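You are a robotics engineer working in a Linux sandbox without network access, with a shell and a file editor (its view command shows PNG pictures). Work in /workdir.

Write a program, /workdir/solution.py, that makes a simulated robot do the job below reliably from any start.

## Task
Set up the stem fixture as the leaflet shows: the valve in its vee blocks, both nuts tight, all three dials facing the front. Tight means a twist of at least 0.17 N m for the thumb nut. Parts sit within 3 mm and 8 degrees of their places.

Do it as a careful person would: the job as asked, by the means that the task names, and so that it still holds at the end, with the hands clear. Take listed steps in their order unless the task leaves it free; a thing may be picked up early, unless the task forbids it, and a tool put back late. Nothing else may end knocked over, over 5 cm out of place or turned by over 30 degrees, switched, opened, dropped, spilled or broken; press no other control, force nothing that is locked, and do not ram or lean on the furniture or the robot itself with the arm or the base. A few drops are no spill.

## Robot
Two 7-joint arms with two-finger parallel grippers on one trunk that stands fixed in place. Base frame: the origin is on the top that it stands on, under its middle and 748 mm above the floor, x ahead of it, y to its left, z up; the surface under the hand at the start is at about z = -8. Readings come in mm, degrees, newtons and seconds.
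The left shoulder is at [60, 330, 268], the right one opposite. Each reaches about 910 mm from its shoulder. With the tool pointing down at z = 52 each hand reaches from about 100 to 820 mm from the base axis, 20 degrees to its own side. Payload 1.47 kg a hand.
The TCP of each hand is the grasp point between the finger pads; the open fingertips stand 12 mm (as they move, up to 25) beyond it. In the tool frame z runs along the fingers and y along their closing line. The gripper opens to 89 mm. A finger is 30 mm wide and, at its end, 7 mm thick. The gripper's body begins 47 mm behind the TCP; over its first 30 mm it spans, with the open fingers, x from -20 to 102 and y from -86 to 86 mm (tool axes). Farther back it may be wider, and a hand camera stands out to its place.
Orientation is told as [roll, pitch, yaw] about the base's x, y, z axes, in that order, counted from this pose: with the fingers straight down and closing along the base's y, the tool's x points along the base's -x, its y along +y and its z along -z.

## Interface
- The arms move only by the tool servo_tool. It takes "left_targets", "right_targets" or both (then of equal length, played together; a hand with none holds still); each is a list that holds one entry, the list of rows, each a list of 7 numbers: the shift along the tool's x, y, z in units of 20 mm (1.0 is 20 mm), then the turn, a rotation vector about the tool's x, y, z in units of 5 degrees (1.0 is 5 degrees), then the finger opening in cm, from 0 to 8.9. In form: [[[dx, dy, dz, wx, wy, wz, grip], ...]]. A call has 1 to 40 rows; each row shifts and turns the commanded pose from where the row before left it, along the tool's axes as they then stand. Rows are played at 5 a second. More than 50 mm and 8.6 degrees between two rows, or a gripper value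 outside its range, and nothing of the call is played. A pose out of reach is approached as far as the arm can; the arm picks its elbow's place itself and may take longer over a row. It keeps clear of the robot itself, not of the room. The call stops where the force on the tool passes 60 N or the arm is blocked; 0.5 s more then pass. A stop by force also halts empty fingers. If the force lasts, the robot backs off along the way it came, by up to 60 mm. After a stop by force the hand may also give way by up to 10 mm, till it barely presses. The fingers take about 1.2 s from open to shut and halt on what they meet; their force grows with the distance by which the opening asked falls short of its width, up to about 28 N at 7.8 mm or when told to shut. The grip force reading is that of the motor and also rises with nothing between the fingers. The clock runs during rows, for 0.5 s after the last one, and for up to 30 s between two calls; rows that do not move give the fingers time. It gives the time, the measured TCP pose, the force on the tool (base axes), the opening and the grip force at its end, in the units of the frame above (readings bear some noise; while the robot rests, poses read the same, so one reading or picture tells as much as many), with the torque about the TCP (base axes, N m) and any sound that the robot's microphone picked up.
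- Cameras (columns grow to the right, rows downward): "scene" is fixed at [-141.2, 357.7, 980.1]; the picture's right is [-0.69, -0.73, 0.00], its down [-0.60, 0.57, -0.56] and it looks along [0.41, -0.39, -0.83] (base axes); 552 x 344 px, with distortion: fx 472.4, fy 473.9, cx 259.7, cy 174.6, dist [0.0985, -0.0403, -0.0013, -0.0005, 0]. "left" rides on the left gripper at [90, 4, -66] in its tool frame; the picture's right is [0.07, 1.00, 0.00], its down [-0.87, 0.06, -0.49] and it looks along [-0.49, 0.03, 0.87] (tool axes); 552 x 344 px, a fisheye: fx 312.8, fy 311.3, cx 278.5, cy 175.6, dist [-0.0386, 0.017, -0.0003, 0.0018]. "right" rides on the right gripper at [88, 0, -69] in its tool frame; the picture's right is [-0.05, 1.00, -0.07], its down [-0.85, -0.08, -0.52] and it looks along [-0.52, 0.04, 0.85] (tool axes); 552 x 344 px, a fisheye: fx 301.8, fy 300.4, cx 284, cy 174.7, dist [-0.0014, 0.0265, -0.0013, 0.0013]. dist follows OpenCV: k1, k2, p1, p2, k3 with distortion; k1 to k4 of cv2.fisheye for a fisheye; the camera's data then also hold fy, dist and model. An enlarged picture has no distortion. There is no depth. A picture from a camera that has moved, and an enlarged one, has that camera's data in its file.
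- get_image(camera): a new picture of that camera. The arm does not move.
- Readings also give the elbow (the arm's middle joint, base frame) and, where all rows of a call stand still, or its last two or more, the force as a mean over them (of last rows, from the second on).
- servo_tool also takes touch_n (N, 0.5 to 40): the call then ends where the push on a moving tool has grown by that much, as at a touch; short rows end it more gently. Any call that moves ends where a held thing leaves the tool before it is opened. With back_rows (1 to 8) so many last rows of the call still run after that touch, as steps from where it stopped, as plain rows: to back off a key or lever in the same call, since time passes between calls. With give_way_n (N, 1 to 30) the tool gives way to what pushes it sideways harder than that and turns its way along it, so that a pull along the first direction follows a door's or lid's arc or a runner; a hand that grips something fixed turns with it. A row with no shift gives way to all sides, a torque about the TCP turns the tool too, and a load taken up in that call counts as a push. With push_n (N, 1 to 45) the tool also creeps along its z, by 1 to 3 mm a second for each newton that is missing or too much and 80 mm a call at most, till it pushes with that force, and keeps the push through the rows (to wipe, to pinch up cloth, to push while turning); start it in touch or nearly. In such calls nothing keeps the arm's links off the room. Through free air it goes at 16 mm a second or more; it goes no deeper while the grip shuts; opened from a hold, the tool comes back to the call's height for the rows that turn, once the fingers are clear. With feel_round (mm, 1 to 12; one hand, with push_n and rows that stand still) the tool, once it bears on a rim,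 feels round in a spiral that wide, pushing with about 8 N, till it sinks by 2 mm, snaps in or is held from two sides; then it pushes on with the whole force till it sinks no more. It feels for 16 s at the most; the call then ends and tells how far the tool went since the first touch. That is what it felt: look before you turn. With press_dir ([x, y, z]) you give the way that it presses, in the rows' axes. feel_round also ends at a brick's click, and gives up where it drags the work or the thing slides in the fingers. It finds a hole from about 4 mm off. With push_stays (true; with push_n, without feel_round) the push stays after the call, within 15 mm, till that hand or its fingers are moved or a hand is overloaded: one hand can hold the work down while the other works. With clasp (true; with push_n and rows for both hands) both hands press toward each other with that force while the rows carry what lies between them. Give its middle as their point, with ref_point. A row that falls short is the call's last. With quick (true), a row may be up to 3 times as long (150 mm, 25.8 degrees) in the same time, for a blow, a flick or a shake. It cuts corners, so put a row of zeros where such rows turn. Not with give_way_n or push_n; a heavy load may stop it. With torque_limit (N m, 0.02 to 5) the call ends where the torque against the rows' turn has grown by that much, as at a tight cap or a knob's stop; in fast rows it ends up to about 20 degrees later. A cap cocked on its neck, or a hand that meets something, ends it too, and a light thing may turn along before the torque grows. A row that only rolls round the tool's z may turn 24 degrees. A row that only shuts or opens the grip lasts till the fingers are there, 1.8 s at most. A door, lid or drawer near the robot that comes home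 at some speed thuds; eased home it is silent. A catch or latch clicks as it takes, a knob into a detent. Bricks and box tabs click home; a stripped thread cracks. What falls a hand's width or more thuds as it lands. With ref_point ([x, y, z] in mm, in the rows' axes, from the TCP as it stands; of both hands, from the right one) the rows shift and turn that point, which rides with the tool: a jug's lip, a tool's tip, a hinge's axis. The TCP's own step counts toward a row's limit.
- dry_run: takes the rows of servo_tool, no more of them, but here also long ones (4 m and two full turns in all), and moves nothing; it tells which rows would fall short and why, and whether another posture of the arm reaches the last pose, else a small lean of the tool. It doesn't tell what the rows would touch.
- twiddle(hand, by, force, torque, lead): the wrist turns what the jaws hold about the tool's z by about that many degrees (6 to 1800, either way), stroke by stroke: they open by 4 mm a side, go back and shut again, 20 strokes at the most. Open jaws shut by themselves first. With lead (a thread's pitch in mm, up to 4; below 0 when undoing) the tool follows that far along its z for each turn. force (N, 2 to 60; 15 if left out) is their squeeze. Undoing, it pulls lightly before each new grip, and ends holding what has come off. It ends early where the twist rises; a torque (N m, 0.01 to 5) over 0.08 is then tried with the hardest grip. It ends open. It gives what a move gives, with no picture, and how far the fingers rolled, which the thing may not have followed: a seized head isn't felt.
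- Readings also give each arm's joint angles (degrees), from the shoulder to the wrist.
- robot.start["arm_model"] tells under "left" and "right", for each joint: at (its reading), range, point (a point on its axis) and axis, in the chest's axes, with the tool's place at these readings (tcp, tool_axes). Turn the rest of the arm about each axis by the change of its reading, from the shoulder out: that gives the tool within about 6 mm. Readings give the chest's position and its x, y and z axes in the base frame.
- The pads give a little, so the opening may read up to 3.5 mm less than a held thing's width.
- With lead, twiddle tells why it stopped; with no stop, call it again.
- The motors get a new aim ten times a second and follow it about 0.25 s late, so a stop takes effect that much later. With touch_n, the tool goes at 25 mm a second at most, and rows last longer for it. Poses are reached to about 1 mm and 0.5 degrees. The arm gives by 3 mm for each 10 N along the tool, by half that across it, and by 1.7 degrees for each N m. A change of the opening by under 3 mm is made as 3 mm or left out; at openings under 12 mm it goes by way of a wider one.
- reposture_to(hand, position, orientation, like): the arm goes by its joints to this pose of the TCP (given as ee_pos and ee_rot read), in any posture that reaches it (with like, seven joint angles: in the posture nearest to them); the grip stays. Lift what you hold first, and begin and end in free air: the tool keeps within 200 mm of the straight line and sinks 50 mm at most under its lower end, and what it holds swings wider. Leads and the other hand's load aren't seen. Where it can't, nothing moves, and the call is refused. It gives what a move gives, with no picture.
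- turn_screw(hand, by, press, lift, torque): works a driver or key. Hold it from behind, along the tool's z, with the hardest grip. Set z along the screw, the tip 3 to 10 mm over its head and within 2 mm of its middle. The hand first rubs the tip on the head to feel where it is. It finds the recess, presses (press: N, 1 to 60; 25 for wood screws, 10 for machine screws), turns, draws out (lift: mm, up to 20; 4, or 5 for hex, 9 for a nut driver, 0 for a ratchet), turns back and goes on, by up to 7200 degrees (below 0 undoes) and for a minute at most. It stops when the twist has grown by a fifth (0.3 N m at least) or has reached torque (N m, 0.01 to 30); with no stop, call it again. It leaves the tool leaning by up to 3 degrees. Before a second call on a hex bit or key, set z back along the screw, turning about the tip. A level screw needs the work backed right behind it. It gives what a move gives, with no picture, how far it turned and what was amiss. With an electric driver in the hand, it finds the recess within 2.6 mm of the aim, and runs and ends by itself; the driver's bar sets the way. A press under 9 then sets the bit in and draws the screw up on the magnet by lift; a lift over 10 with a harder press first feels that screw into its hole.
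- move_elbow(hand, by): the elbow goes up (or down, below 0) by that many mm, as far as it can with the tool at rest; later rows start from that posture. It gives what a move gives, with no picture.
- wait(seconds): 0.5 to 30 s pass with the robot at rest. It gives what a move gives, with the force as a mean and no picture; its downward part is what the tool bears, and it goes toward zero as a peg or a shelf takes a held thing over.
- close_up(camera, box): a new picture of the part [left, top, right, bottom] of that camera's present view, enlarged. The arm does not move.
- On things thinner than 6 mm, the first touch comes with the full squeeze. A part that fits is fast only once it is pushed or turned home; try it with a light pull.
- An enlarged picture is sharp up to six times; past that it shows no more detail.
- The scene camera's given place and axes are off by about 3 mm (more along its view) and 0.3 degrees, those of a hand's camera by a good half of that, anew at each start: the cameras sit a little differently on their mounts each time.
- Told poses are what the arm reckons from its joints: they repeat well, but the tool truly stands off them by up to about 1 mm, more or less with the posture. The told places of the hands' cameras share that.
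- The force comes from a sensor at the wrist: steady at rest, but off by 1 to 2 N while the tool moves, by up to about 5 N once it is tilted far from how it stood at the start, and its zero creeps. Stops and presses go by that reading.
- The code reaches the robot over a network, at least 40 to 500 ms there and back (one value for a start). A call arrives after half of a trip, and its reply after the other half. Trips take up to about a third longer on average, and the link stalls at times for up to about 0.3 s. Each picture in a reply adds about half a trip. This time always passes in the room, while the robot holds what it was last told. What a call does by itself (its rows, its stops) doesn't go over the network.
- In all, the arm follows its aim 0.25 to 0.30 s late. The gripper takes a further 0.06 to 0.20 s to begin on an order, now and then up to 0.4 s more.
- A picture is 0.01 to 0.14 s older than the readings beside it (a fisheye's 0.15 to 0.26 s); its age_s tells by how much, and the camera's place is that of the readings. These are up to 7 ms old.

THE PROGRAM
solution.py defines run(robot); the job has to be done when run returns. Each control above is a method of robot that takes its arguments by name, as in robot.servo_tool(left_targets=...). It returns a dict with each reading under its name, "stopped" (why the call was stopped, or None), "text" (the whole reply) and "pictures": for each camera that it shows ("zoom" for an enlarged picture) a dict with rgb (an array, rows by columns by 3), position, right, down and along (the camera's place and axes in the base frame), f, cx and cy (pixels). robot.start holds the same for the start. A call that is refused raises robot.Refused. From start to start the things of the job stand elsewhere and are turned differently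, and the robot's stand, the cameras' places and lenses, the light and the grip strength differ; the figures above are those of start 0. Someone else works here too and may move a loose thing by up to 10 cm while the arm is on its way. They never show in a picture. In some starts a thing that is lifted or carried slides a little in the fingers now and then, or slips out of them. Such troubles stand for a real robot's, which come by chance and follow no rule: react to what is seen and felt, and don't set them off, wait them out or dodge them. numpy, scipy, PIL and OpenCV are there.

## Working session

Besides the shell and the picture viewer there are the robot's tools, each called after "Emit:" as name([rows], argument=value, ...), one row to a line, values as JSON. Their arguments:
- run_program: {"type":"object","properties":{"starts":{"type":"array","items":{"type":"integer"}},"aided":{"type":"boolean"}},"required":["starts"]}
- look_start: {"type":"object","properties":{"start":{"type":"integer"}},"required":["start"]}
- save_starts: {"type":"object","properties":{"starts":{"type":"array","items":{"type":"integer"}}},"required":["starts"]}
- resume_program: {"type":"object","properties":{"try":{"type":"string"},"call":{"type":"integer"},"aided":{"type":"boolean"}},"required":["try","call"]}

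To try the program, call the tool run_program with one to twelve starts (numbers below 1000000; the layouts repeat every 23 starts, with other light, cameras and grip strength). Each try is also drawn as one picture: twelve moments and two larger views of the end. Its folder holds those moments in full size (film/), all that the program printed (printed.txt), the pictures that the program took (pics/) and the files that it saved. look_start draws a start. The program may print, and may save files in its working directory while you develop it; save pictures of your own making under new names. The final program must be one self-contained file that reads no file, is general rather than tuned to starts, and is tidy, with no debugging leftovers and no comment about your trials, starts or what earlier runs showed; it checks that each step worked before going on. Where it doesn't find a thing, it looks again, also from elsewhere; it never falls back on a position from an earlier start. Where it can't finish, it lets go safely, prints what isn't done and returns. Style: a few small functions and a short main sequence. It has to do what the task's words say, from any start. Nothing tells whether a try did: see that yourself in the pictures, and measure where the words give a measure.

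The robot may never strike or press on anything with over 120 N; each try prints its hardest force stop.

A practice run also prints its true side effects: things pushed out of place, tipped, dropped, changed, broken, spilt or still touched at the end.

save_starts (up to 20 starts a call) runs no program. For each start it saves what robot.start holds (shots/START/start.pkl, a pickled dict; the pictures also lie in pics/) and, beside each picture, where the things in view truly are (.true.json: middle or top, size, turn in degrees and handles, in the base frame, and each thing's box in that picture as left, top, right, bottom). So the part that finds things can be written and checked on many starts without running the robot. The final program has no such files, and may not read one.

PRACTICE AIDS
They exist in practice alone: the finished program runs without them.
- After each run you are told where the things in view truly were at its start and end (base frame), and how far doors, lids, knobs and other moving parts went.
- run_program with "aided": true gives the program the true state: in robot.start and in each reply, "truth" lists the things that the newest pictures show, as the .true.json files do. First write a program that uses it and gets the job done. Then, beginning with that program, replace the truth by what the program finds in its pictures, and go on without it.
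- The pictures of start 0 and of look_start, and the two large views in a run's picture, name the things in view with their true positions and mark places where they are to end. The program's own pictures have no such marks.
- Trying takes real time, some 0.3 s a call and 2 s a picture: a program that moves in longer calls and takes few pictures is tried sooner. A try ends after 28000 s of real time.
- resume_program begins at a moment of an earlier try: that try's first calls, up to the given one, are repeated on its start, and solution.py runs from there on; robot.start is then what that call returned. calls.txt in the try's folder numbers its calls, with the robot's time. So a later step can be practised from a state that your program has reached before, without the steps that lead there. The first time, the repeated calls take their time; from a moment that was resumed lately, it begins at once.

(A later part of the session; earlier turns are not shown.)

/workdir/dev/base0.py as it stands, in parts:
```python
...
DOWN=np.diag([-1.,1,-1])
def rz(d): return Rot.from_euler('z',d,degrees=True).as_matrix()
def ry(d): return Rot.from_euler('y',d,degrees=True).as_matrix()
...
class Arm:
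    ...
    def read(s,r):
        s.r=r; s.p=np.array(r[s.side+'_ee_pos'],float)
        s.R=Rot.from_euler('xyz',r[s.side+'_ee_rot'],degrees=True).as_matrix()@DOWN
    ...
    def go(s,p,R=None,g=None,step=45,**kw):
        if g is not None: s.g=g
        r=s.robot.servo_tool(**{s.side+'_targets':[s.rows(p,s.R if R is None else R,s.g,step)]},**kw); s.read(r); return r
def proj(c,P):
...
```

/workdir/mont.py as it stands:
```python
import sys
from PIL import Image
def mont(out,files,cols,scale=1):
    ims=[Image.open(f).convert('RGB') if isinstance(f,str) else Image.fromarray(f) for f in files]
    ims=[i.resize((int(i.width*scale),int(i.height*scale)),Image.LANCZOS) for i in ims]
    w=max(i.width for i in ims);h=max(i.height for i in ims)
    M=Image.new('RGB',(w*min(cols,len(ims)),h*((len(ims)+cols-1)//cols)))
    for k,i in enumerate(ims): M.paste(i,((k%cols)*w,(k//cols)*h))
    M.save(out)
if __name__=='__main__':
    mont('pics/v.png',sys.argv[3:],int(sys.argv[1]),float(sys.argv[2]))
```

View /workdir/pics/v.png

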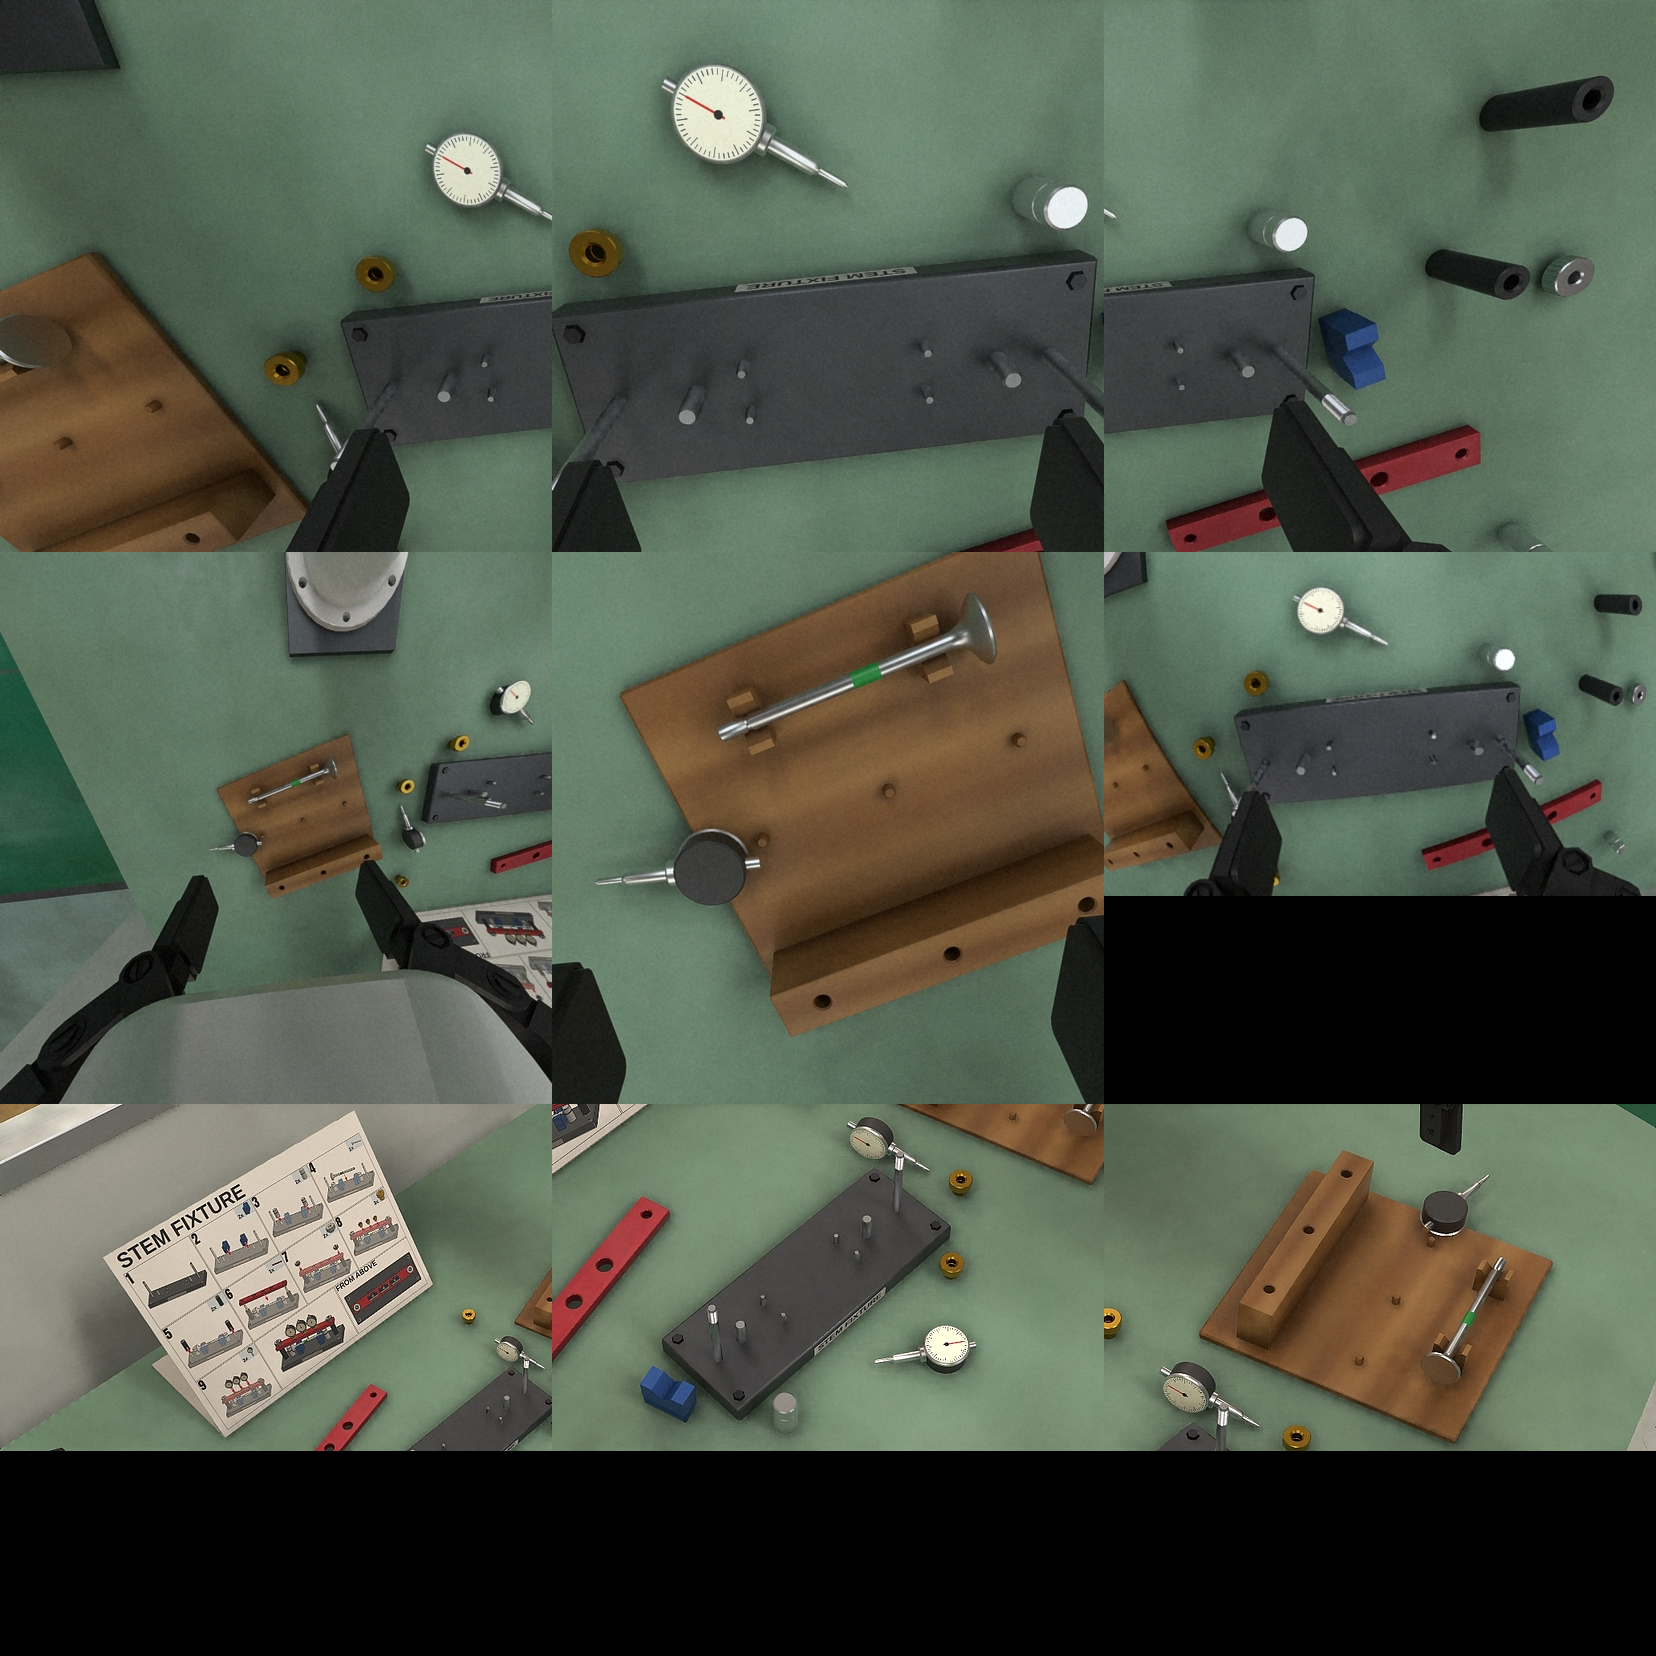

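```bash
cd /workdir; cat > t1.py <<'E'
import pickle,os,numpy as np,sys
sys.path.insert(0,'dev')
from base0 import *
np.set_printoptions(precision=2,suppress=True,linewidth=200)
for i in list(range(26))+[32,34]:
    if not os.path.exists(f'shots/{i}'): continue
    d=pickle.load(open(f'shots/{i}/start.pkl','rb'))
    s=''
    for h in ('left','right'):
        R=Rot.from_euler('xyz',d[h+'_ee_rot'],degrees=True).as_matrix()@DOWN; c=d['pictures'][h]
        s+=f"{d['arm_model'][h]['point'][0][:2]} {np.round(d[h+'_ee_pos'])} y{d[h+'_ee_rot'][2]:.0f} j7 {d[h+'_joint angles'][6]:.0f} cam{np.round(R.T@(c['position']-d[h+'_ee_pos']))} {c['f']:.0f} {c['model'][:3]}| "
    print(i,s,d['pictures']['scene']['position'].round())
E
python3 t1.py; python3 mont.py 3 1 shots/11/pics/*.png shots/19/pics/*.png shots/32/pics/*.png
```

```text
0 [60.0, 330.0] [402. 229. 279.] y0 j7 -153 cam[ 90.   4. -65.] 313 fis| [60.0, -330.0] [ 377. -106.  349.] y0 j7 -140 cam[ 89.   1. -69.] 302 fis|  [-141.  358.  980.]
1 [60.0, 330.0] [330. 325. 371.] y0 j7 153 cam[ 85.  -0. -66.] 310 fis| [60.0, -330.0] [493. -18. 303.] y0 j7 -141 cam[ 86.   4. -67.] 308 fis|  [-99. 852. 778.]
2 [60.0, 330.0] [432. 168. 302.] y0 j7 -136 cam[ 90.   3. -70.] 297 fis| [60.0, -330.0] [ 354. -167.  351.] y0 j7 -139 cam[ 88.   7. -64.] 302 fis|  [ -49.  209. 1153.]
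3 [60.0, 330.0] [401. 230. 337.] y-0 j7 -143 cam[ 90.   3. -66.] 307 fis| [60.0, -330.0] [501. -51. 353.] y-0 j7 -145 cam[ 89.   4. -69.] 281 fis|  [  -6.   96. 1142.]
4 [60.0, 330.0] [422. 189. 312.] y0 j7 -144 cam[ 92.  -6. -68.] 286 fis| [60.0, -330.0] [ 372. -125.  372.] y0 j7 -140 cam[ 86.   1. -66.] 307 fis|  [ -98.  -94. 1081.]
5 [60.0, 330.0] [379. 391. 290.] y-0 j7 154 cam[ 89.  -3. -69.] 301 fis| [60.0, -330.0] [460.  48. 340.] y0 j7 -136 cam[ 88.   7. -65.] 292 fis|  [-130. -323.  979.]
6 [60.0, 330.0] [329. 212. 354.] y0 j7 -142 cam[ 91.   2. -68.] 290 fis| [60.0, -330.0] [ 364. -146.  313.] y0 j7 -139 cam[ 93.  -3. -68.] 304 fis|  [ 111. -895.  663.]
7 [60.0, 330.0] [319.  25. 384.] y0 j7 -121 cam[ 85.   4. -69.] 308 fis| [60.0, -330.0] [ 233. -691.  289.] y0 j7 115 cam[ 90.   6. -64.] 283 fis|  [ -14.  -23. 1249.]
8 [60.0, 330.0] [317.  48. 369.] y-0 j7 -134 cam[ 87.   4. -64.] 300 fis| [60.0, -330.0] [ 328. -213.  367.] y0 j7 -139 cam[ 90.   6. -65.] 277 fis|  [-156.  323.  909.]
10 [60.0, 330.0] [433. 165. 287.] y0 j7 -151 cam[ 86.  -0. -64.] 296 fis| [60.0, -330.0] [ 358. -160.  322.] y0 j7 -138 cam[ 89.   3. -66.] 290 fis|  [   7. -898.  737.]
11 [60.0, 330.0] [375. 113. 338.] y0 j7 -142 cam[ 93.  -0. -69.] 282 fis| [60.0, -330.0] [ 380. -264.  310.] y0 j7 -145 cam[ 85.   2. -65.] 298 fis|  [1002. -528.  926.]
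12 [60.0, 330.0] [462. -11. 305.] y0 j7 -138 cam[ 88.  -5. -69.] 271 fis| [60.0, -330.0] [ 459. -413.  285.] y-0 j7 156 cam[ 92.  -2. -66.] 280 fis|  [-195.  278.  889.]
13 [60.0, 330.0] [432. 483. 370.] y0 j7 150 cam[ 88.   1. -68.] 293 fis| [60.0, -330.0] [319.  31. 370.] y-0 j7 -126 cam[ 91.   2. -65.] 299 fis|  [-159. 1218.  853.]
14 [60.0, 330.0] [ 69. 731. 313.] y-0 j7 92 cam[ 85.  -3. -68.] 298 fis| [60.0, -330.0] [462.   2. 363.] y0 j7 -139 cam[ 85.   4. -67.] 298 fis|  [  81. -261.  996.]
15 [60.0, 330.0] [386. 512. 336.] y0 j7 147 cam[ 91.  -3. -66.] 304 fis| [60.0, -330.0] [462.   4. 312.] y0 j7 -139 cam[ 93.   0. -65.] 306 fis|  [-252. -496. 1265.]
16 [60.0, 330.0] [373. 544. 308.] y0 j7 140 cam[ 86.   4. -63.] 274 fis| [60.0, -330.0] [388.  54. 337.] y0 j7 -130 cam[ 96.   5. -70.] 311 fis|  [  70. 1165.  340.]
17 [60.0, 330.0] [489. 451. 330.] y0 j7 158 cam[ 86.   4. -63.] 280 fis| [60.0, -330.0] [389. -44. 299.] y0 j7 -140 cam[ 94.   2. -68.] 301 fis|  [ 68. 974. 354.]
18 [60.0, 330.0] [390.  39. 337.] y-0 j7 -139 cam[ 93.  -5. -69.] 307 fis| [60.0, -330.0] [ 387. -309.  313.] y-0 j7 -138 cam[ 89.   7. -67.] 284 fis|  [-307.  329.  863.]
19 [60.0, 330.0] [349. 388. 342.] y0 j7 149 cam[ 87.   1. -64.] 300 fis| [60.0, -330.0] [460. -42. 354.] y0 j7 -144 cam[ 85.  -3. -67.] 310 fis|  [ 596. 1009.  768.]
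20 [60.0, 330.0] [392. 443. 327.] y0 j7 145 cam[ 87.  -6. -66.] 307 fis| [60.0, -330.0] [385.  72. 338.] y0 j7 -128 cam[ 91.  -1. -65.] 301 fis|  [-254.  888.  697.]
21 [60.0, 330.0] [435. 159. 294.] y-0 j7 -151 cam[ 89.  -5. -69.] 281 fis| [60.0, -330.0] [ 430. -171.  284.] y-0 j7 -146 cam[ 85.   2. -63.] 299 fis|  [  69. -923.  842.]
22 [60.0, 330.0] [385.  70. 370.] y-0 j7 -142 cam[ 85.  -1. -69.] 298 fis| [60.0, -330.0] [ 350. -176.  344.] y0 j7 -138 cam[ 87.   1. -66.] 297 fis|  [-149.  337.  875.]
23 [60.0, 330.0] [317. 230. 367.] y0 j7 -140 cam[ 90.   2. -69.] 281 fis| [60.0, -330.0] [387. -62. 292.] y0 j7 -141 cam[ 87.   5. -65.] 290 fis|  [  82.  252. 1120.]
24 [60.0, 330.0] [427. 478. 311.] y0 j7 150 cam[ 83.   2. -63.] 275 fis| [60.0, -330.0] [390. -41. 325.] y0 j7 -139 cam[ 90.  -5. -65.] 297 fis|  [111. 956. 736.]
25 [60.0, 330.0] [421. 193. 312.] y0 j7 -143 cam[ 89.   1. -65.] 284 fis| [60.0, -330.0] [ 408. -219.  293.] y0 j7 -145 cam[ 88.  -5. -63.] 282 fis|  [ -46.  -76. 1178.]
32 [60.0, 330.0] [408. 489. 365.] y0 j7 146 cam[ 86.   1. -66.] 309 fis| [60.0, -330.0] [463. -13. 279.] y0 j7 -141 cam[ 90.   1. -68.] 312 fis|  [-395. -132.  819.]
34 [60.0, 330.0] [377. 104. 328.] y0 j7 -140 cam[ 86.  -4. -69.] 287 fis| [60.0, -330.0] [ 408. -218.  330.] y0 j7 -133 cam[ 84.  -4. -65.] 301 fis|  [1250. -533.  700.]
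```

View /workdir/pics/v.png

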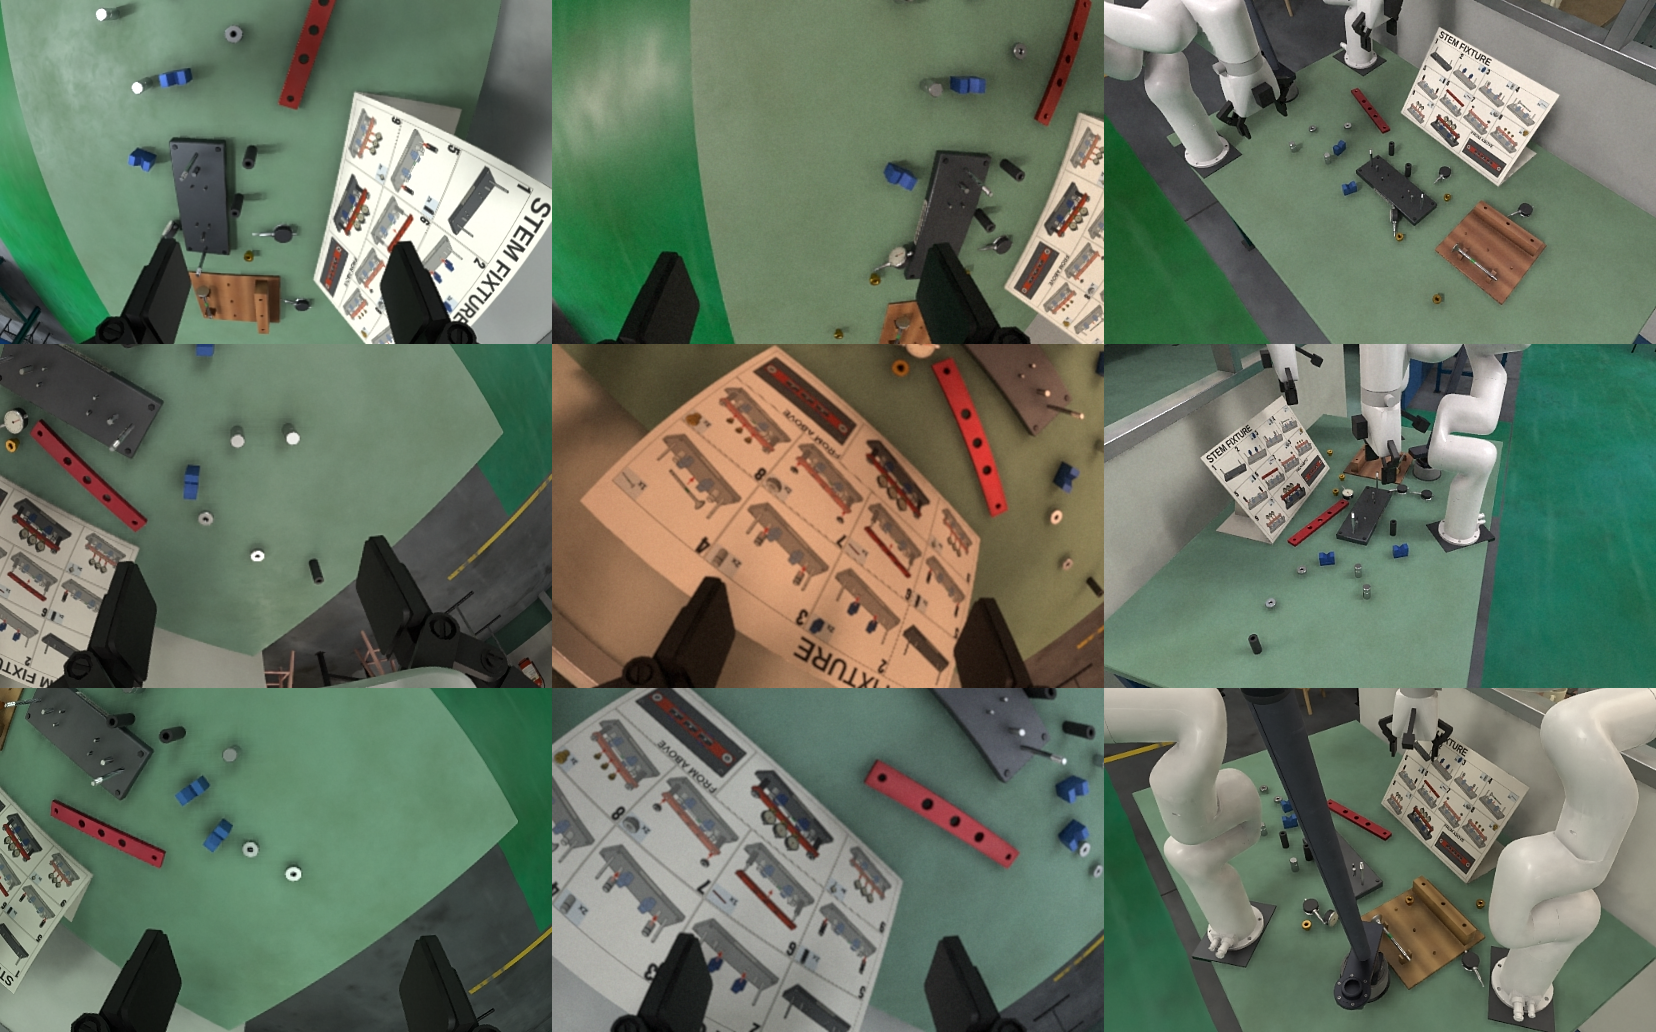

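```bash
cd /workdir; cat >> dev/base0.py <<'E'
SHOTS=[]
def mount(robot,side):
    a=Arm(robot,side); c=robot.start['pictures'][side]
    return {k:a.R.T@(c[k]-(a.p if k=='position' else 0)) for k in ('position','right','down','along')}
def zoom(robot,a,P,rad,tag=''):
    if a=='scene': c=robot.start['pictures']['scene']; name=a
    else:
        m=mount(robot,a.side); c=dict(robot.start['pictures'][a.side]); name=a.side
        for k in m: c[k]=a.R@m[k]+(a.p if k=='position' else 0)
    u,v=proj(c,np.array(P,float))[0]; h=c['f']*rad/np.linalg.norm(np.array(P)-c['position'])
    box=[int(max(0,u-h)),int(max(0,v-h)),int(min(552,u+h)),int(min(344,v+h))]
    try: r=robot.close_up(camera=name,box=box)
    except robot.Refused as e: print('refused',box,e); return
    z=r['pictures']['zoom']; z['tag']=tag; z['cam']=name; z['truth']=r.get('truth')
    if a!='scene': z['p']=a.p; z['R']=a.R
    SHOTS.append(z); return z
def save(): pickle.dump(SHOTS,open('shots.pkl','wb'))
def view(a,P,dist,yaw,tilt):
    R=rz(yaw)@ry(tilt)@DOWN; m=mount(a.robot,a.side)
    ray=R@(m['along']-0.12*m['down']); ray/=np.linalg.norm(ray)
    p=np.array(P)-ray*dist-R@m['position']
    r=a.go(p,R); a.read(a.robot.wait(seconds=0.5))
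    print(a.side,yaw,tilt,p.round(),(a.p-p).round(1),r['stopped'],r[a.side+'_joint angles'])
E
cat dev/base0.py > solution.py; cat >> solution.py <<'E'
def run(robot):
    t0=time.time()
    L=Arm(robot,'left');R=Arm(robot,'right')
    L.go([350,480,330],rz(60)@DOWN)
    C=np.array([315,-55,20.]); u=np.array([-.13,.99,0])
    for yaw,tilt in ((0,0),(-90,15),(-180,10),(-270,15)):
        view(R,C,330,yaw,tilt)
        for k in (-1,1): zoom(robot,R,C+u*k*80,75,'plate')
    view(R,C,330,-180,15);view(R,C,330,-60,15)
    for nm,P,rad in (('dial',[208,-81,1],52),('bush',[251,-157,1],20),('dial',[378,-207,6],52),('valve',[291,-403,20],75),('tray',[340,-390,10],140)):
        for yaw,tilt in ((-20,20),(-110,-5)):
            view(R,P,330 if nm=='tray' else 250,yaw,tilt); zoom(robot,R,P,rad,nm)
    R.go([350,-400,330],rz(-20)@DOWN)
    for yaw,tilt in ((0,0),(90,15),(180,10)):
        view(L,C,330,yaw,tilt)
        for k in (-1,1): zoom(robot,L,C+u*k*80,75,'plate')
    view(L,C,330,60,15)
    for nm,P,rad in (('vee',[318,98,8],32),('stop',[242,42,11],28),('pillar',[273,158,17],35),('nut',[284,237,-1],22),('bridge',[443,99,-2],125)):
        for yaw,tilt in ((20,20),(110,-5)):
            view(L,P,300 if nm=='bridge' else 250,yaw,tilt); zoom(robot,L,P,rad,nm)
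    save(); print('real',time.time()-t0)
E
```

```text
(no output)
```

Emit:
run_program(starts=[0], aided=true)

```text
start 0: the program ran to its end; ended at 143 s after 96 calls; force stops 0; side effects: none; picture: runs/005_start0/film.png
truly, at the start (base frame, mm): vee block middle [266.0, 415.0, 8.0], turned -97.0 degrees; end stop middle [509.0, 274.0, 11.0], turned -79.0 degrees; spacer pillar middle [273.0, 158.0, 17.0], turned -9.0 degrees; vee block middle [318.0, 98.0, 8.0], turned -71.0 degrees; end stop middle [242.0, 42.0, 11.0], turned 67.0 degrees; spacer pillar middle [189.0, 171.0, 17.0], turned 163.0 degrees; gauge bridge middle [443.0, 99.0, -2.0], turned -74.0 degrees; setting valve middle [291.0, -403.0, 20.0], turned -91.0 degrees; gauge bush middle [484.0, -202.0, 1.0], turned -180.0 degrees; dial gauge middle [378.0, -207.0, 6.0], turned -146.0 degrees; gauge bush middle [306.0, -226.0, 1.0], turned -104.0 degrees; dial gauge middle [208.0, -81.0, 1.0], turned 148.0 degrees; gauge bush middle [251.0, -157.0, 1.0], turned -40.0 degrees; dial gauge middle [382.0, -496.0, 8.0], turned -177.0 degrees; thumb nut middle [223.0, 340.0, -1.0], turned -143.0 degrees; thumb nut middle [284.0, 237.0, -1.0], turned 113.0 degrees
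truly, at the end (base frame, mm): vee block middle [266.0, 415.0, 8.0], turned -97.0 degrees; end stop middle [509.0, 274.0, 11.0], turned -79.0 degrees; spacer pillar middle [273.0, 158.0, 17.0], turned -9.0 degrees; vee block middle [318.0, 98.0, 8.0], turned -71.0 degrees; end stop middle [242.0, 42.0, 11.0], turned 67.0 degrees; spacer pillar middle [189.0, 171.0, 17.0], turned 163.0 degrees; gauge bridge middle [443.0, 99.0, -2.0], turned -74.0 degrees; setting valve middle [291.0, -403.0, 20.0], turned -91.0 degrees; gauge bush middle [484.0, -202.0, 1.0], turned -180.0 degrees; dial gauge middle [378.0, -207.0, 6.0], turned -146.0 degrees; gauge bush middle [306.0, -226.0, 1.0], turned -104.0 degrees; dial gauge middle [208.0, -81.0, 1.0], turned 148.0 degrees; gauge bush middle [251.0, -157.0, 1.0], turned -40.0 degrees; dial gauge middle [382.0, -496.0, 8.0], turned -177.0 degrees; thumb nut middle [223.0, 340.0, -1.0], turned -143.0 degrees; thumb nut middle [284.0, 237.0, -1.0], turned 113.0 degrees
39.7, 5.6, 57.0, 47.0]
right -60 15 [307. -75. 255.] [-0.4 -0.8 -0.6] None [51.6, -26.5, -12.6, 138.9, 10.0, 64.6, -84.2]
right -20 20 [ 242. -107.  155.] [-0.8 -0.   0.9] None [59.9, -24.0, -20.7, 151.6, 10.8, 61.5, -124.8]
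right -110 -5 [205. -50. 157.] [ 0.1  0.  -0.2] None [44.6, -22.0, 18.1, 149.0, 6.6, 57.2, -12.6]
right -20 20 [ 285. -183.  155.] [-0.4 -0.4 -0.8] None [54.8, -26.6, -31.5, 151.3, 1.5, 65.5, -132.9]
right -110 -5 [ 248. -126.  157.] [0.1 0.1 0.3] None [38.2, -30.5, 10.3, 156.0, 3.7, 58.8, -25.3]
right -20 20 [ 412. -233.  160.] [-0.3 -0.2 -0.3] None [43.0, -1.5, -33.4, 128.8, 9.6, 70.3, -155.0]
right -110 -5 [ 375. -176.  162.] [ 0.6  0.5 -0.2] None [38.6, -15.2, -10.3, 143.2, -7.4, 55.8, -36.8]
right -20 20 [ 325. -429.  174.] [-1.  -0.1  0.1] None [42.0, -31.1, -57.2, 139.9, -21.2, 80.0, -158.6]
right -110 -5 [ 288. -372.  176.] [-0.4 -0.2 -0.1] None [10.3, -49.4, -14.9, 163.3, -17.8, 67.8, -62.2]
right -20 20 [ 366. -418.  243.] [ 0.3 -0.1 -0.6] None [46.0, -23.7, -55.3, 125.4, -13.3, 89.0, -161.1]
right -110 -5 [ 347. -321.  236.] [ 0.1 -0.3 -0.5] None [20.4, -36.3, -12.5, 146.5, -12.5, 72.2, -55.4]
left 0 0 [278. -67. 259.] [-1.   0.6  1. ] None [53.5, -4.7, 7.5, 116.8, 0.6, 67.6, -119.3]
left 90 15 [327. -28. 261.] [-0.3  0.1  0.1] None [42.5, -13.9, 6.2, 129.5, 14.1, 53.7, -48.6]
left 180 10 [310. -43. 262.] [ 0.2 -0.5 -0.3] None [29.4, -10.4, 28.9, 122.7, -3.9, 61.2, 59.6]
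left 60 15 [339. -38. 261.] [0.6 0.1 0.1] None [40.6, -6.0, 5.7, 120.0, 16.7, 62.6, -81.1]
left 20 20 [369. 106. 166.] [-0.5 -0.6  0.1] None [33.3, -2.1, -5.6, 129.3, 15.9, 67.5, -140.5]
left 110 -5 [335.  82. 172.] [ 0.4  0.8 -0.4] None [33.5, -12.0, 9.3, 138.4, -0.3, 57.8, -27.0]
left 20 20 [293.  50. 169.] [-0.5 -0.2  0.2] None [44.7, -8.4, -4.0, 136.1, 18.5, 63.7, -129.3]
left 110 -5 [259.  26. 175.] [ 0.1 -0.3  0. ] None [37.0, -13.4, 19.7, 138.5, 3.8, 59.4, -16.0]
left 20 20 [324. 166. 175.] [ 0.2  0.6 -0.5] None [41.4, -16.4, -18.4, 141.4, 9.9, 68.8, -140.6]
left 110 -5 [290. 142. 181.] [ 0.4 -0.2  0. ] None [28.2, -28.3, 12.1, 150.2, 3.3, 62.1, -32.8]
left 20 20 [335. 245. 157.] [-0.1 -0.5  0.3] None [39.9, -18.0, -29.0, 144.3, 2.5, 68.6, -148.1]
left 110 -5 [301. 221. 163.] [ 0.3  0.1 -0.8] None [21.2, -35.0, 5.7, 158.5, -0.4, 60.0, -44.1]
left 20 20 [493. 105. 206.] [-1.3  0.1  0.2] None [28.5, 16.3, -8.3, 99.2, 15.6, 80.6, -144.7]
left 110 -5 [469.  62. 207.] [ 1.2 -0.5 -0.3] None [42.9, 8.3, -8.8, 109.8, -1.9, 66.3, -34.7]
real 111.1730899810791
```

```bash
cd /workdir; python3 -c "
import pickle;from mont import mont
S=pickle.load(open('runs/005_start0/shots.pkl','rb'))
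print([(i,s['tag'],s['f']) for i,s in enumerate(S)])
mont('pics/v.png',[S[i]['rgb'] for i in (0,1,8,12,10,14,24,26,28,30,32,16)],4,0.9)
"; head -8 runs/005_start0/printed.txt
```

```text
[(0, 'plate', 1127.3), (1, 'plate', 1092.4), (2, 'plate', 1226.9), (3, 'plate', 1012.7), (4, 'plate', 1100.2), (5, 'plate', 1118.1), (6, 'plate', 1013.6), (7, 'plate', 1223.3), (8, 'dial', 1268.5), (9, 'dial', 1258.2), (10, 'bush', 2059.2), (11, 'bush', 2059.2), (12, 'dial', 1255.6), (13, 'dial', 1255.6), (14, 'valve', 839.3), (15, 'valve', 832.0), (16, 'tray', 547.7), (17, 'tray', 546.2), (18, 'plate', 1106.1), (19, 'plate', 1079.0), (20, 'plate', 1045.3), (21, 'plate', 1216.1), (22, 'plate', 1088.6), (23, 'plate', 1087.6), (24, 'vee', 2059.2), (25, 'vee', 2059.2), (26, 'stop', 2059.2), (27, 'stop', 2059.2), (28, 'pillar', 1892.1), (29, 'pillar', 1912.6), (30, 'nut', 2059.2), (31, 'nut', 2059.2), (32, 'bridge', 545.7), (33, 'bridge', 544.8)]
right 0 0 [267. -72. 251.] [ 0.2 -0.   0.1] None [57.6, -28.4, -5.4, 139.7, -2.9, 68.5, -126.1]
right -90 15 [298. -69. 255.] [-0.7  0.2  0.2] None [39.8, -32.0, 1.4, 144.7, 14.2, 58.3, -55.6]
right -180 10 [322. -38. 256.] [ 0.4 -0.4 -0.2] None [14.1, -25.4, 33.4, 135.0, 7.8, 59.8, 42.3]
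right -270 15 [332. -41. 255.] [-0.6  0.6  0.2] None [-12.2, -12.4, 60.0, 117.7, -0.1, 79.2, 136.2]
right -180 15 [301. -38. 255.] [ 0.6 -0.1  0.2] None [19.2, -30.5, 32.8, 139.7, 5.6, 57.0, 47.0]
right -60 15 [307. -75. 255.] [-0.4 -0.8 -0.6] None [51.6, -26.5, -12.6, 138.9, 10.0, 64.6, -84.2]
right -20 20 [ 242. -107.  155.] [-0.8 -0.   0.9] None [59.9, -24.0, -20.7, 151.6, 10.8, 61.5, -124.8]
right -110 -5 [205. -50. 157.] [ 0.1  0.  -0.2] None [44.6, -22.0, 18.1, 149.0, 6.6, 57.2, -12.6]
```

View /workdir/pics/v.png

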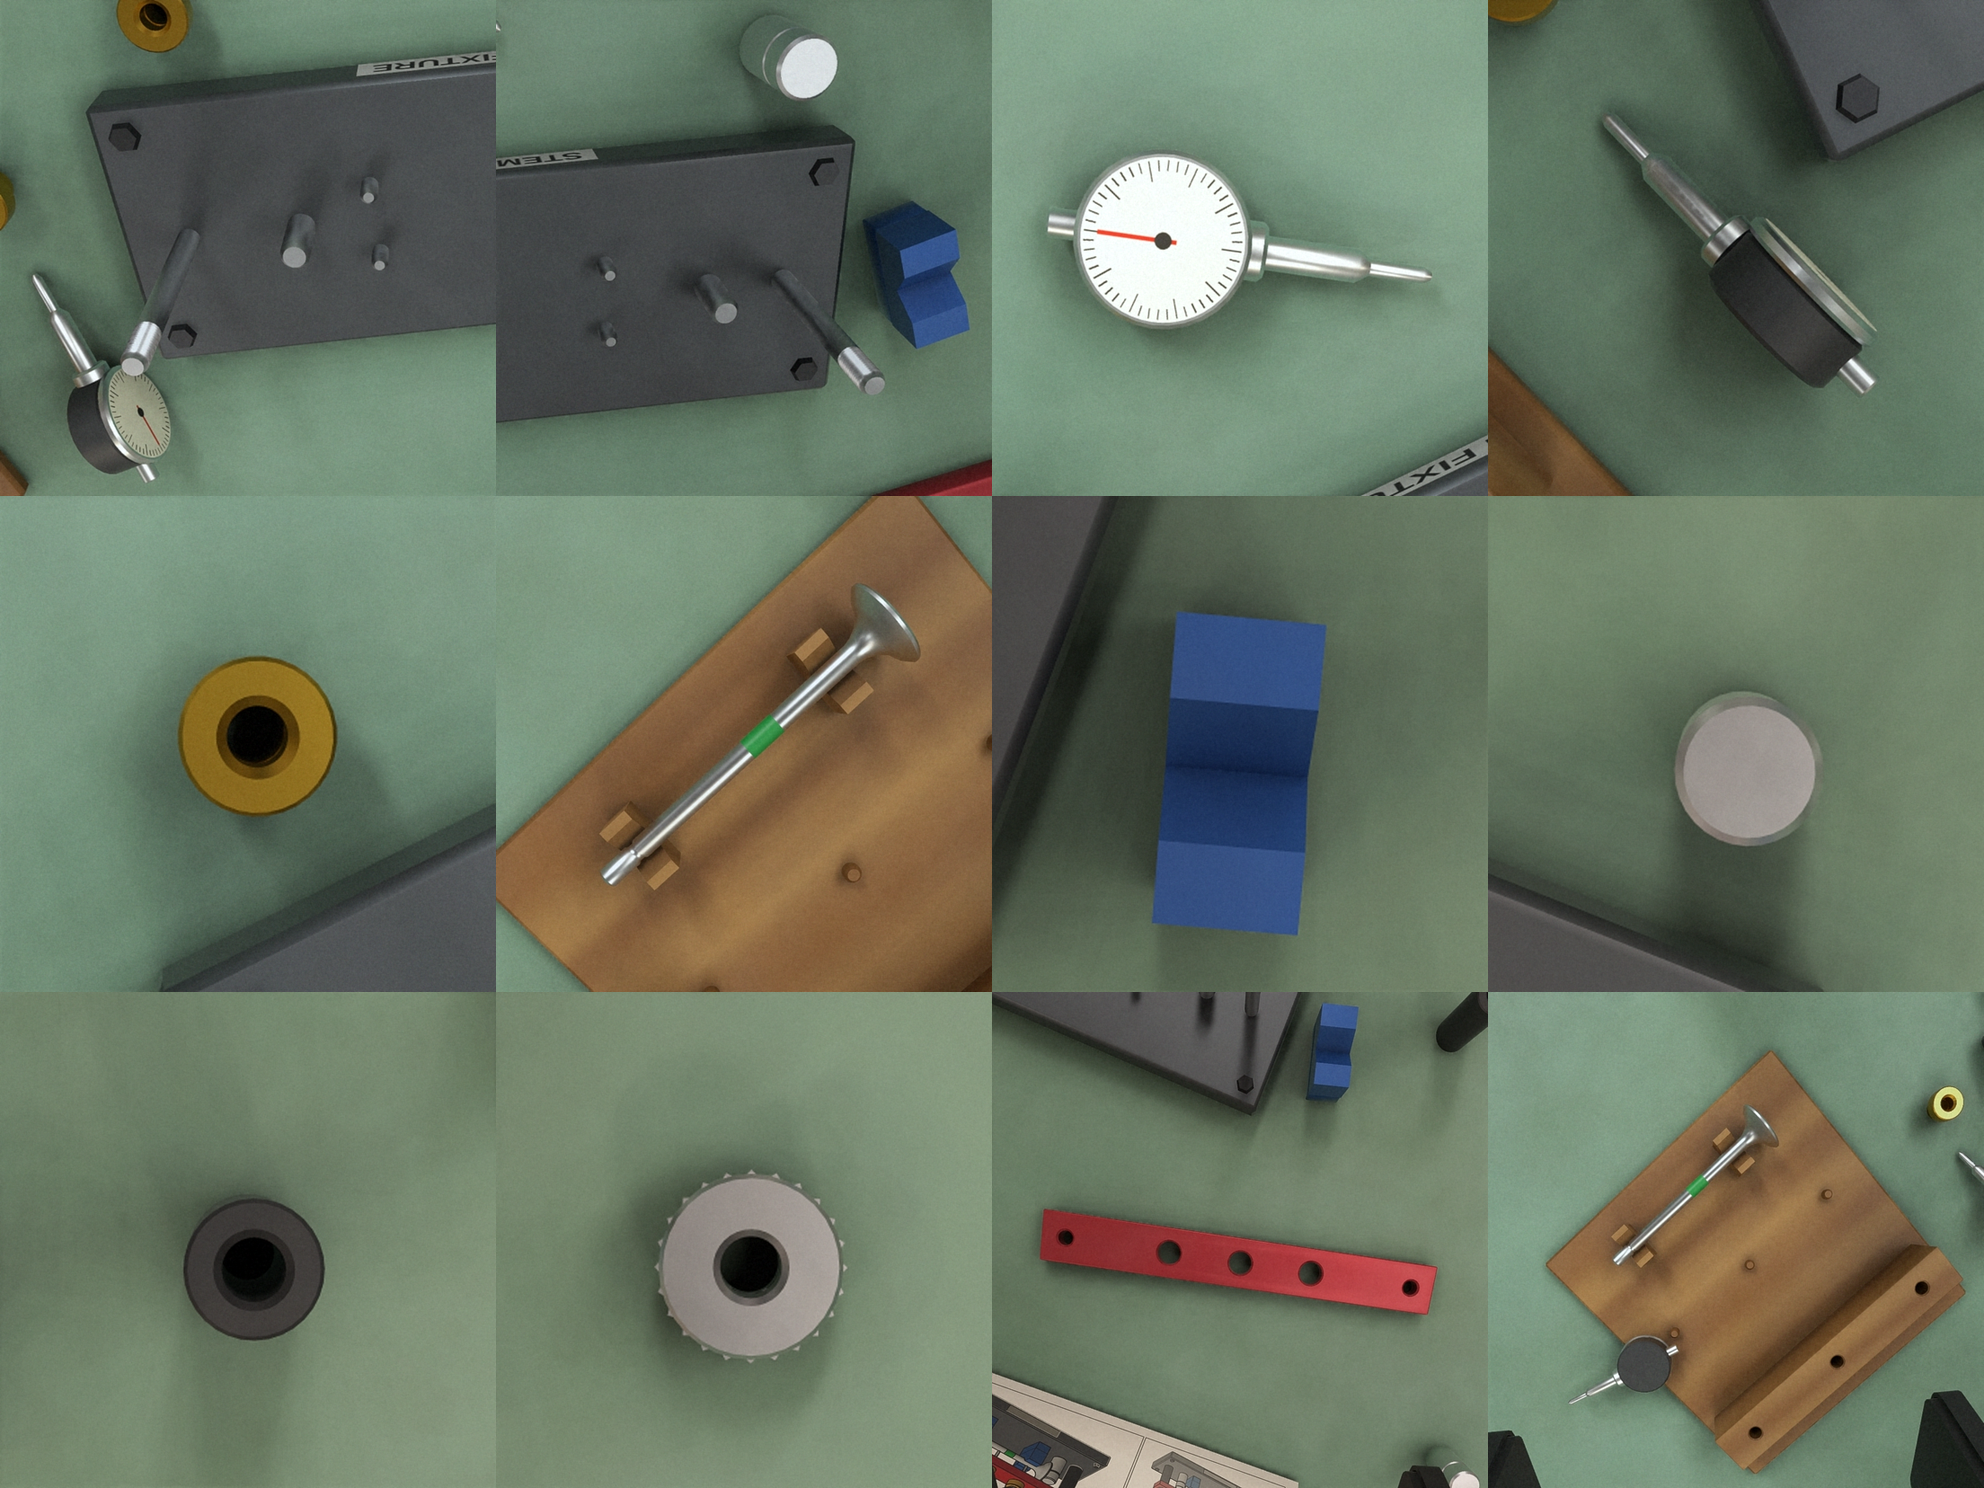

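```bash
cd /workdir; cat dev/base0.py > solution.py; cat >> solution.py <<'E'
def run(robot):
    L=Arm(robot,'left');R=Arm(robot,'right')
    R.go([350,-400,330],rz(-40)@DOWN)
    c=robot.start['pictures']['scene']; S=c['position']+380*(c['along']-0.2*c['down']); S[2]=c['position'][2]
    d=S-c['position']; az=np.degrees(np.arctan2(d[1],d[0])); print(S,az)
    def turn(p,y0,y1):
        for y in np.linspace(y0,y1,4)[1:]: L.go(p,rz(y)@DOWN)
    turn(S,360,az+360)
    zoom(robot,'scene',S+[0,0,60],130,'hand');SHOTS[-1].update(p=L.p,R=L.R)
    for g in (40,20):
        L.go(S,g=g); zoom(robot,'scene',S+[0,0,30],80,'hand');SHOTS[-1].update(p=L.p,R=L.R)
    turn(S,az+360,az+270); zoom(robot,'scene',S+[0,0,60],130,'hand');SHOTS[-1].update(p=L.p,R=L.R)
    y=az+270
    for nm,P,yaw,w in (('vee',[238,187,30],317-90,60),('stop',[155,435,42],az+270,45),('nut',[411,459,24],az+270,45),('pillar',[166,125,55],180,45),('bush',[480,-52,30],180,45)):
        P=np.array(P,float)
        turn(P+[0,0,200],y,yaw); L.go(L.p,g=w); L.go(P+[0,0,40]); r=L.go(P,touch_n=10); print(r['stopped']); r=L.go(L.p,g=0); print(nm,r['left_grip_width'],r['left_gripper_force'])
        L.go(P+[0,0,200]); zoom(robot,L,L.p+L.R[:,2]*25,35,nm+'_own')
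        L.go([350,500,300]);turn(S,yaw,y); zoom(robot,'scene',S-[0,0,25],35,nm);SHOTS[-1].update(p=L.p,R=L.R)
        L.go(S,rz(az)@ry(45)@rz(-az)@rz(y)@DOWN); zoom(robot,'scene',L.p+L.R[:,2]*25,35,nm);SHOTS[-1].update(p=L.p,R=L.R)
        L.go([350,500,300],rz(y)@DOWN)
        turn(P+[0,0,200],y,yaw); L.go(P+[0,0,20]); r=L.go(P-[0,0,5],touch_n=4); print(r['text'] if nm=='nut' else r['stopped']); L.go(L.p,g=w); L.go(P+[0,0,200]); turn(L.p,yaw,y)
    save()
E
```

```text
(no output)
```

Emit:
run_program(starts=[17], aided=true)

```text
start 17: the program ran to its end; ended at 200 s after 148 calls; force stops 0; side effects: none; picture: runs/006_start17/film.png
truly, at the start (base frame, mm): vee block middle [238.0, 187.0, 11.0], turned -43.0 degrees; end stop middle [155.0, 435.0, 14.0], turned -36.0 degrees; spacer pillar middle [166.0, 125.0, 20.0], turned 48.0 degrees; vee block middle [330.0, 213.0, 11.0], turned -92.0 degrees; end stop middle [195.0, -64.0, 14.0], turned -85.0 degrees; spacer pillar middle [153.0, 45.0, 20.0], turned -1.0 degrees; gauge bridge middle [437.0, 273.0, 0.0], turned -82.0 degrees; setting valve middle [330.0, -214.0, 23.0], turned -111.0 degrees; gauge bush middle [370.0, -200.0, 12.0], turned 97.0 degrees; dial gauge middle [172.0, -147.0, 4.0], turned -43.0 degrees; gauge bush middle [480.0, -52.0, 4.0], turned 45.0 degrees; dial gauge middle [369.0, -330.0, 9.0], turned -62.0 degrees; gauge bush middle [443.0, -396.0, 4.0], turned -16.0 degrees; dial gauge middle [231.0, -44.0, 4.0], turned 62.0 degrees; thumb nut middle [269.0, 437.0, 2.0], turned -78.0 degrees; thumb nut middle [411.0, 459.0, 2.0], turned -59.0 degrees
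truly, at the end (base frame, mm): vee block middle [238.0, 187.0, 11.0], turned -43.0 degrees; end stop middle [155.0, 435.0, 14.0], turned -36.0 degrees; spacer pillar middle [167.0, 125.0, 20.0], turned 48.0 degrees; vee block middle [330.0, 213.0, 11.0], turned -92.0 degrees; end stop middle [195.0, -64.0, 14.0], turned -85.0 degrees; spacer pillar middle [153.0, 45.0, 20.0], turned -1.0 degrees; gauge bridge middle [437.0, 273.0, 0.0], turned -82.0 degrees; setting valve middle [330.0, -214.0, 23.0], turned -111.0 degrees; gauge bush middle [370.0, -200.0, 12.0], turned 97.0 degrees; dial gauge middle [172.0, -147.0, 4.0], turned -43.0 degrees; gauge bush middle [479.0, -52.0, 4.0], turned 44.0 degrees; dial gauge middle [369.0, -330.0, 9.0], turned -62.0 degrees; gauge bush middle [443.0, -396.0, 4.0], turned -16.0 degrees; dial gauge middle [231.0, -44.0, 4.0], turned 62.0 degrees; thumb nut middle [269.0, 437.0, 2.0], turned -78.0 degrees; thumb nut middle [412.0, 459.0, 2.0], turned -58.0 degrees
[217.8708 618.074  354.    ] -67.17470515244314
None
vee 19.2 27.7
stopped in row 1 (left hand): the force on the tool changed by as much as was asked; the commanded pose now lies on the row's line, as far along as the tool got
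None
stop 0.0 19.8
None
None
nut 24.0 28.0
t: 115.4
left_ee_pos: [411.4, 459.2, 23.9]
left_ee_rot: [0.0, 0.0, -157.3]
left_wrist_force: [0.1, -0.4, 0.4]
left_moment: [0.03, 0.0, -0.01]
left_grip_width: 24.0
left_gripper_force: 28.6
left_joint angles: [79.4, -34.5, -105.1, 144.4, -56.8, 40.9, 43.0]
left_elbow: [76.9, 514.0, 502.1]
right_ee_pos: [349.4, -400.7, 330.7]
right_ee_rot: [0.0, 0.0, -39.9]
right_wrist_force: [0.1, 0.0, 0.6]
right_moment: [-0.01, 0.02, 0.01]
right_grip_width: 88.8
right_gripper_force: 0.1
right_joint angles: [13.6, -38.1, -19.0, 131.2, -11.7, 85.4, -140.7]
right_elbow: [-73.7, -380.2, 528.8]
left joints allow a turn about the tool's z of: [230.0, -160.0]
chest position: [-0.1, -0.1, 268.1]
chest axes: [[1.0, 0.0, 0.0], [0.0, 1.0, 0.0], [0.0, 0.0, 1.0]]
stopped in row 1 (left hand): the force on the tool changed by as much as was asked; the commanded pose now lies on the row's line, as far along as the tool got
None
pillar 18.8 27.6
stopped in row 1 (left hand): the force on the tool changed by as much as was asked; the commanded pose now lies on the row's line, as far along as the tool got
None
bush 20.4 28.2
stopped in row 1 (left hand): the force on the tool changed by as much as was asked; the commanded pose now lies on the row's line, as far along as the tool got
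```

```bash
cd /workdir; python3 -c "
import pickle;from mont import mont
S=pickle.load(open('runs/006_start17/shots.pkl','rb'))
print([(i,s['tag'],s['f'],s['rgb'].shape[0]) for i,s in enumerate(S)])
print(S[7]['p'])
mont('pics/v.png',[s['rgb'] for s in S if s['cam']=='scene' and s['tag']!='stop'],3,1)
mont('pics/v2.png',[s['rgb'] for s in S if s['cam']!='scene' and s['tag']!='stop_own'],4,.7)
"
```

```text
[(0, 'hand', 837.4, 347), (1, 'hand', 1343.5, 347), (2, 'hand', 1343.5, 347), (3, 'hand', 837.4, 347), (4, 'vee_own', 838.8, 552), (5, 'vee', 1941.7, 347), (6, 'vee', 1848.1, 347), (7, 'stop_own', 838.8, 552), (8, 'stop', 1941.7, 347), (9, 'stop', 1848.1, 347), (10, 'nut_own', 838.8, 552), (11, 'nut', 1941.7, 347), (12, 'nut', 1848.1, 347), (13, 'pillar_own', 838.8, 552), (14, 'pillar', 1941.7, 347), (15, 'pillar', 1848.1, 347), (16, 'bush_own', 838.8, 552), (17, 'bush', 1941.7, 347), (18, 'bush', 1848.1, 347)]
[155.9 435.1 242.2]
```

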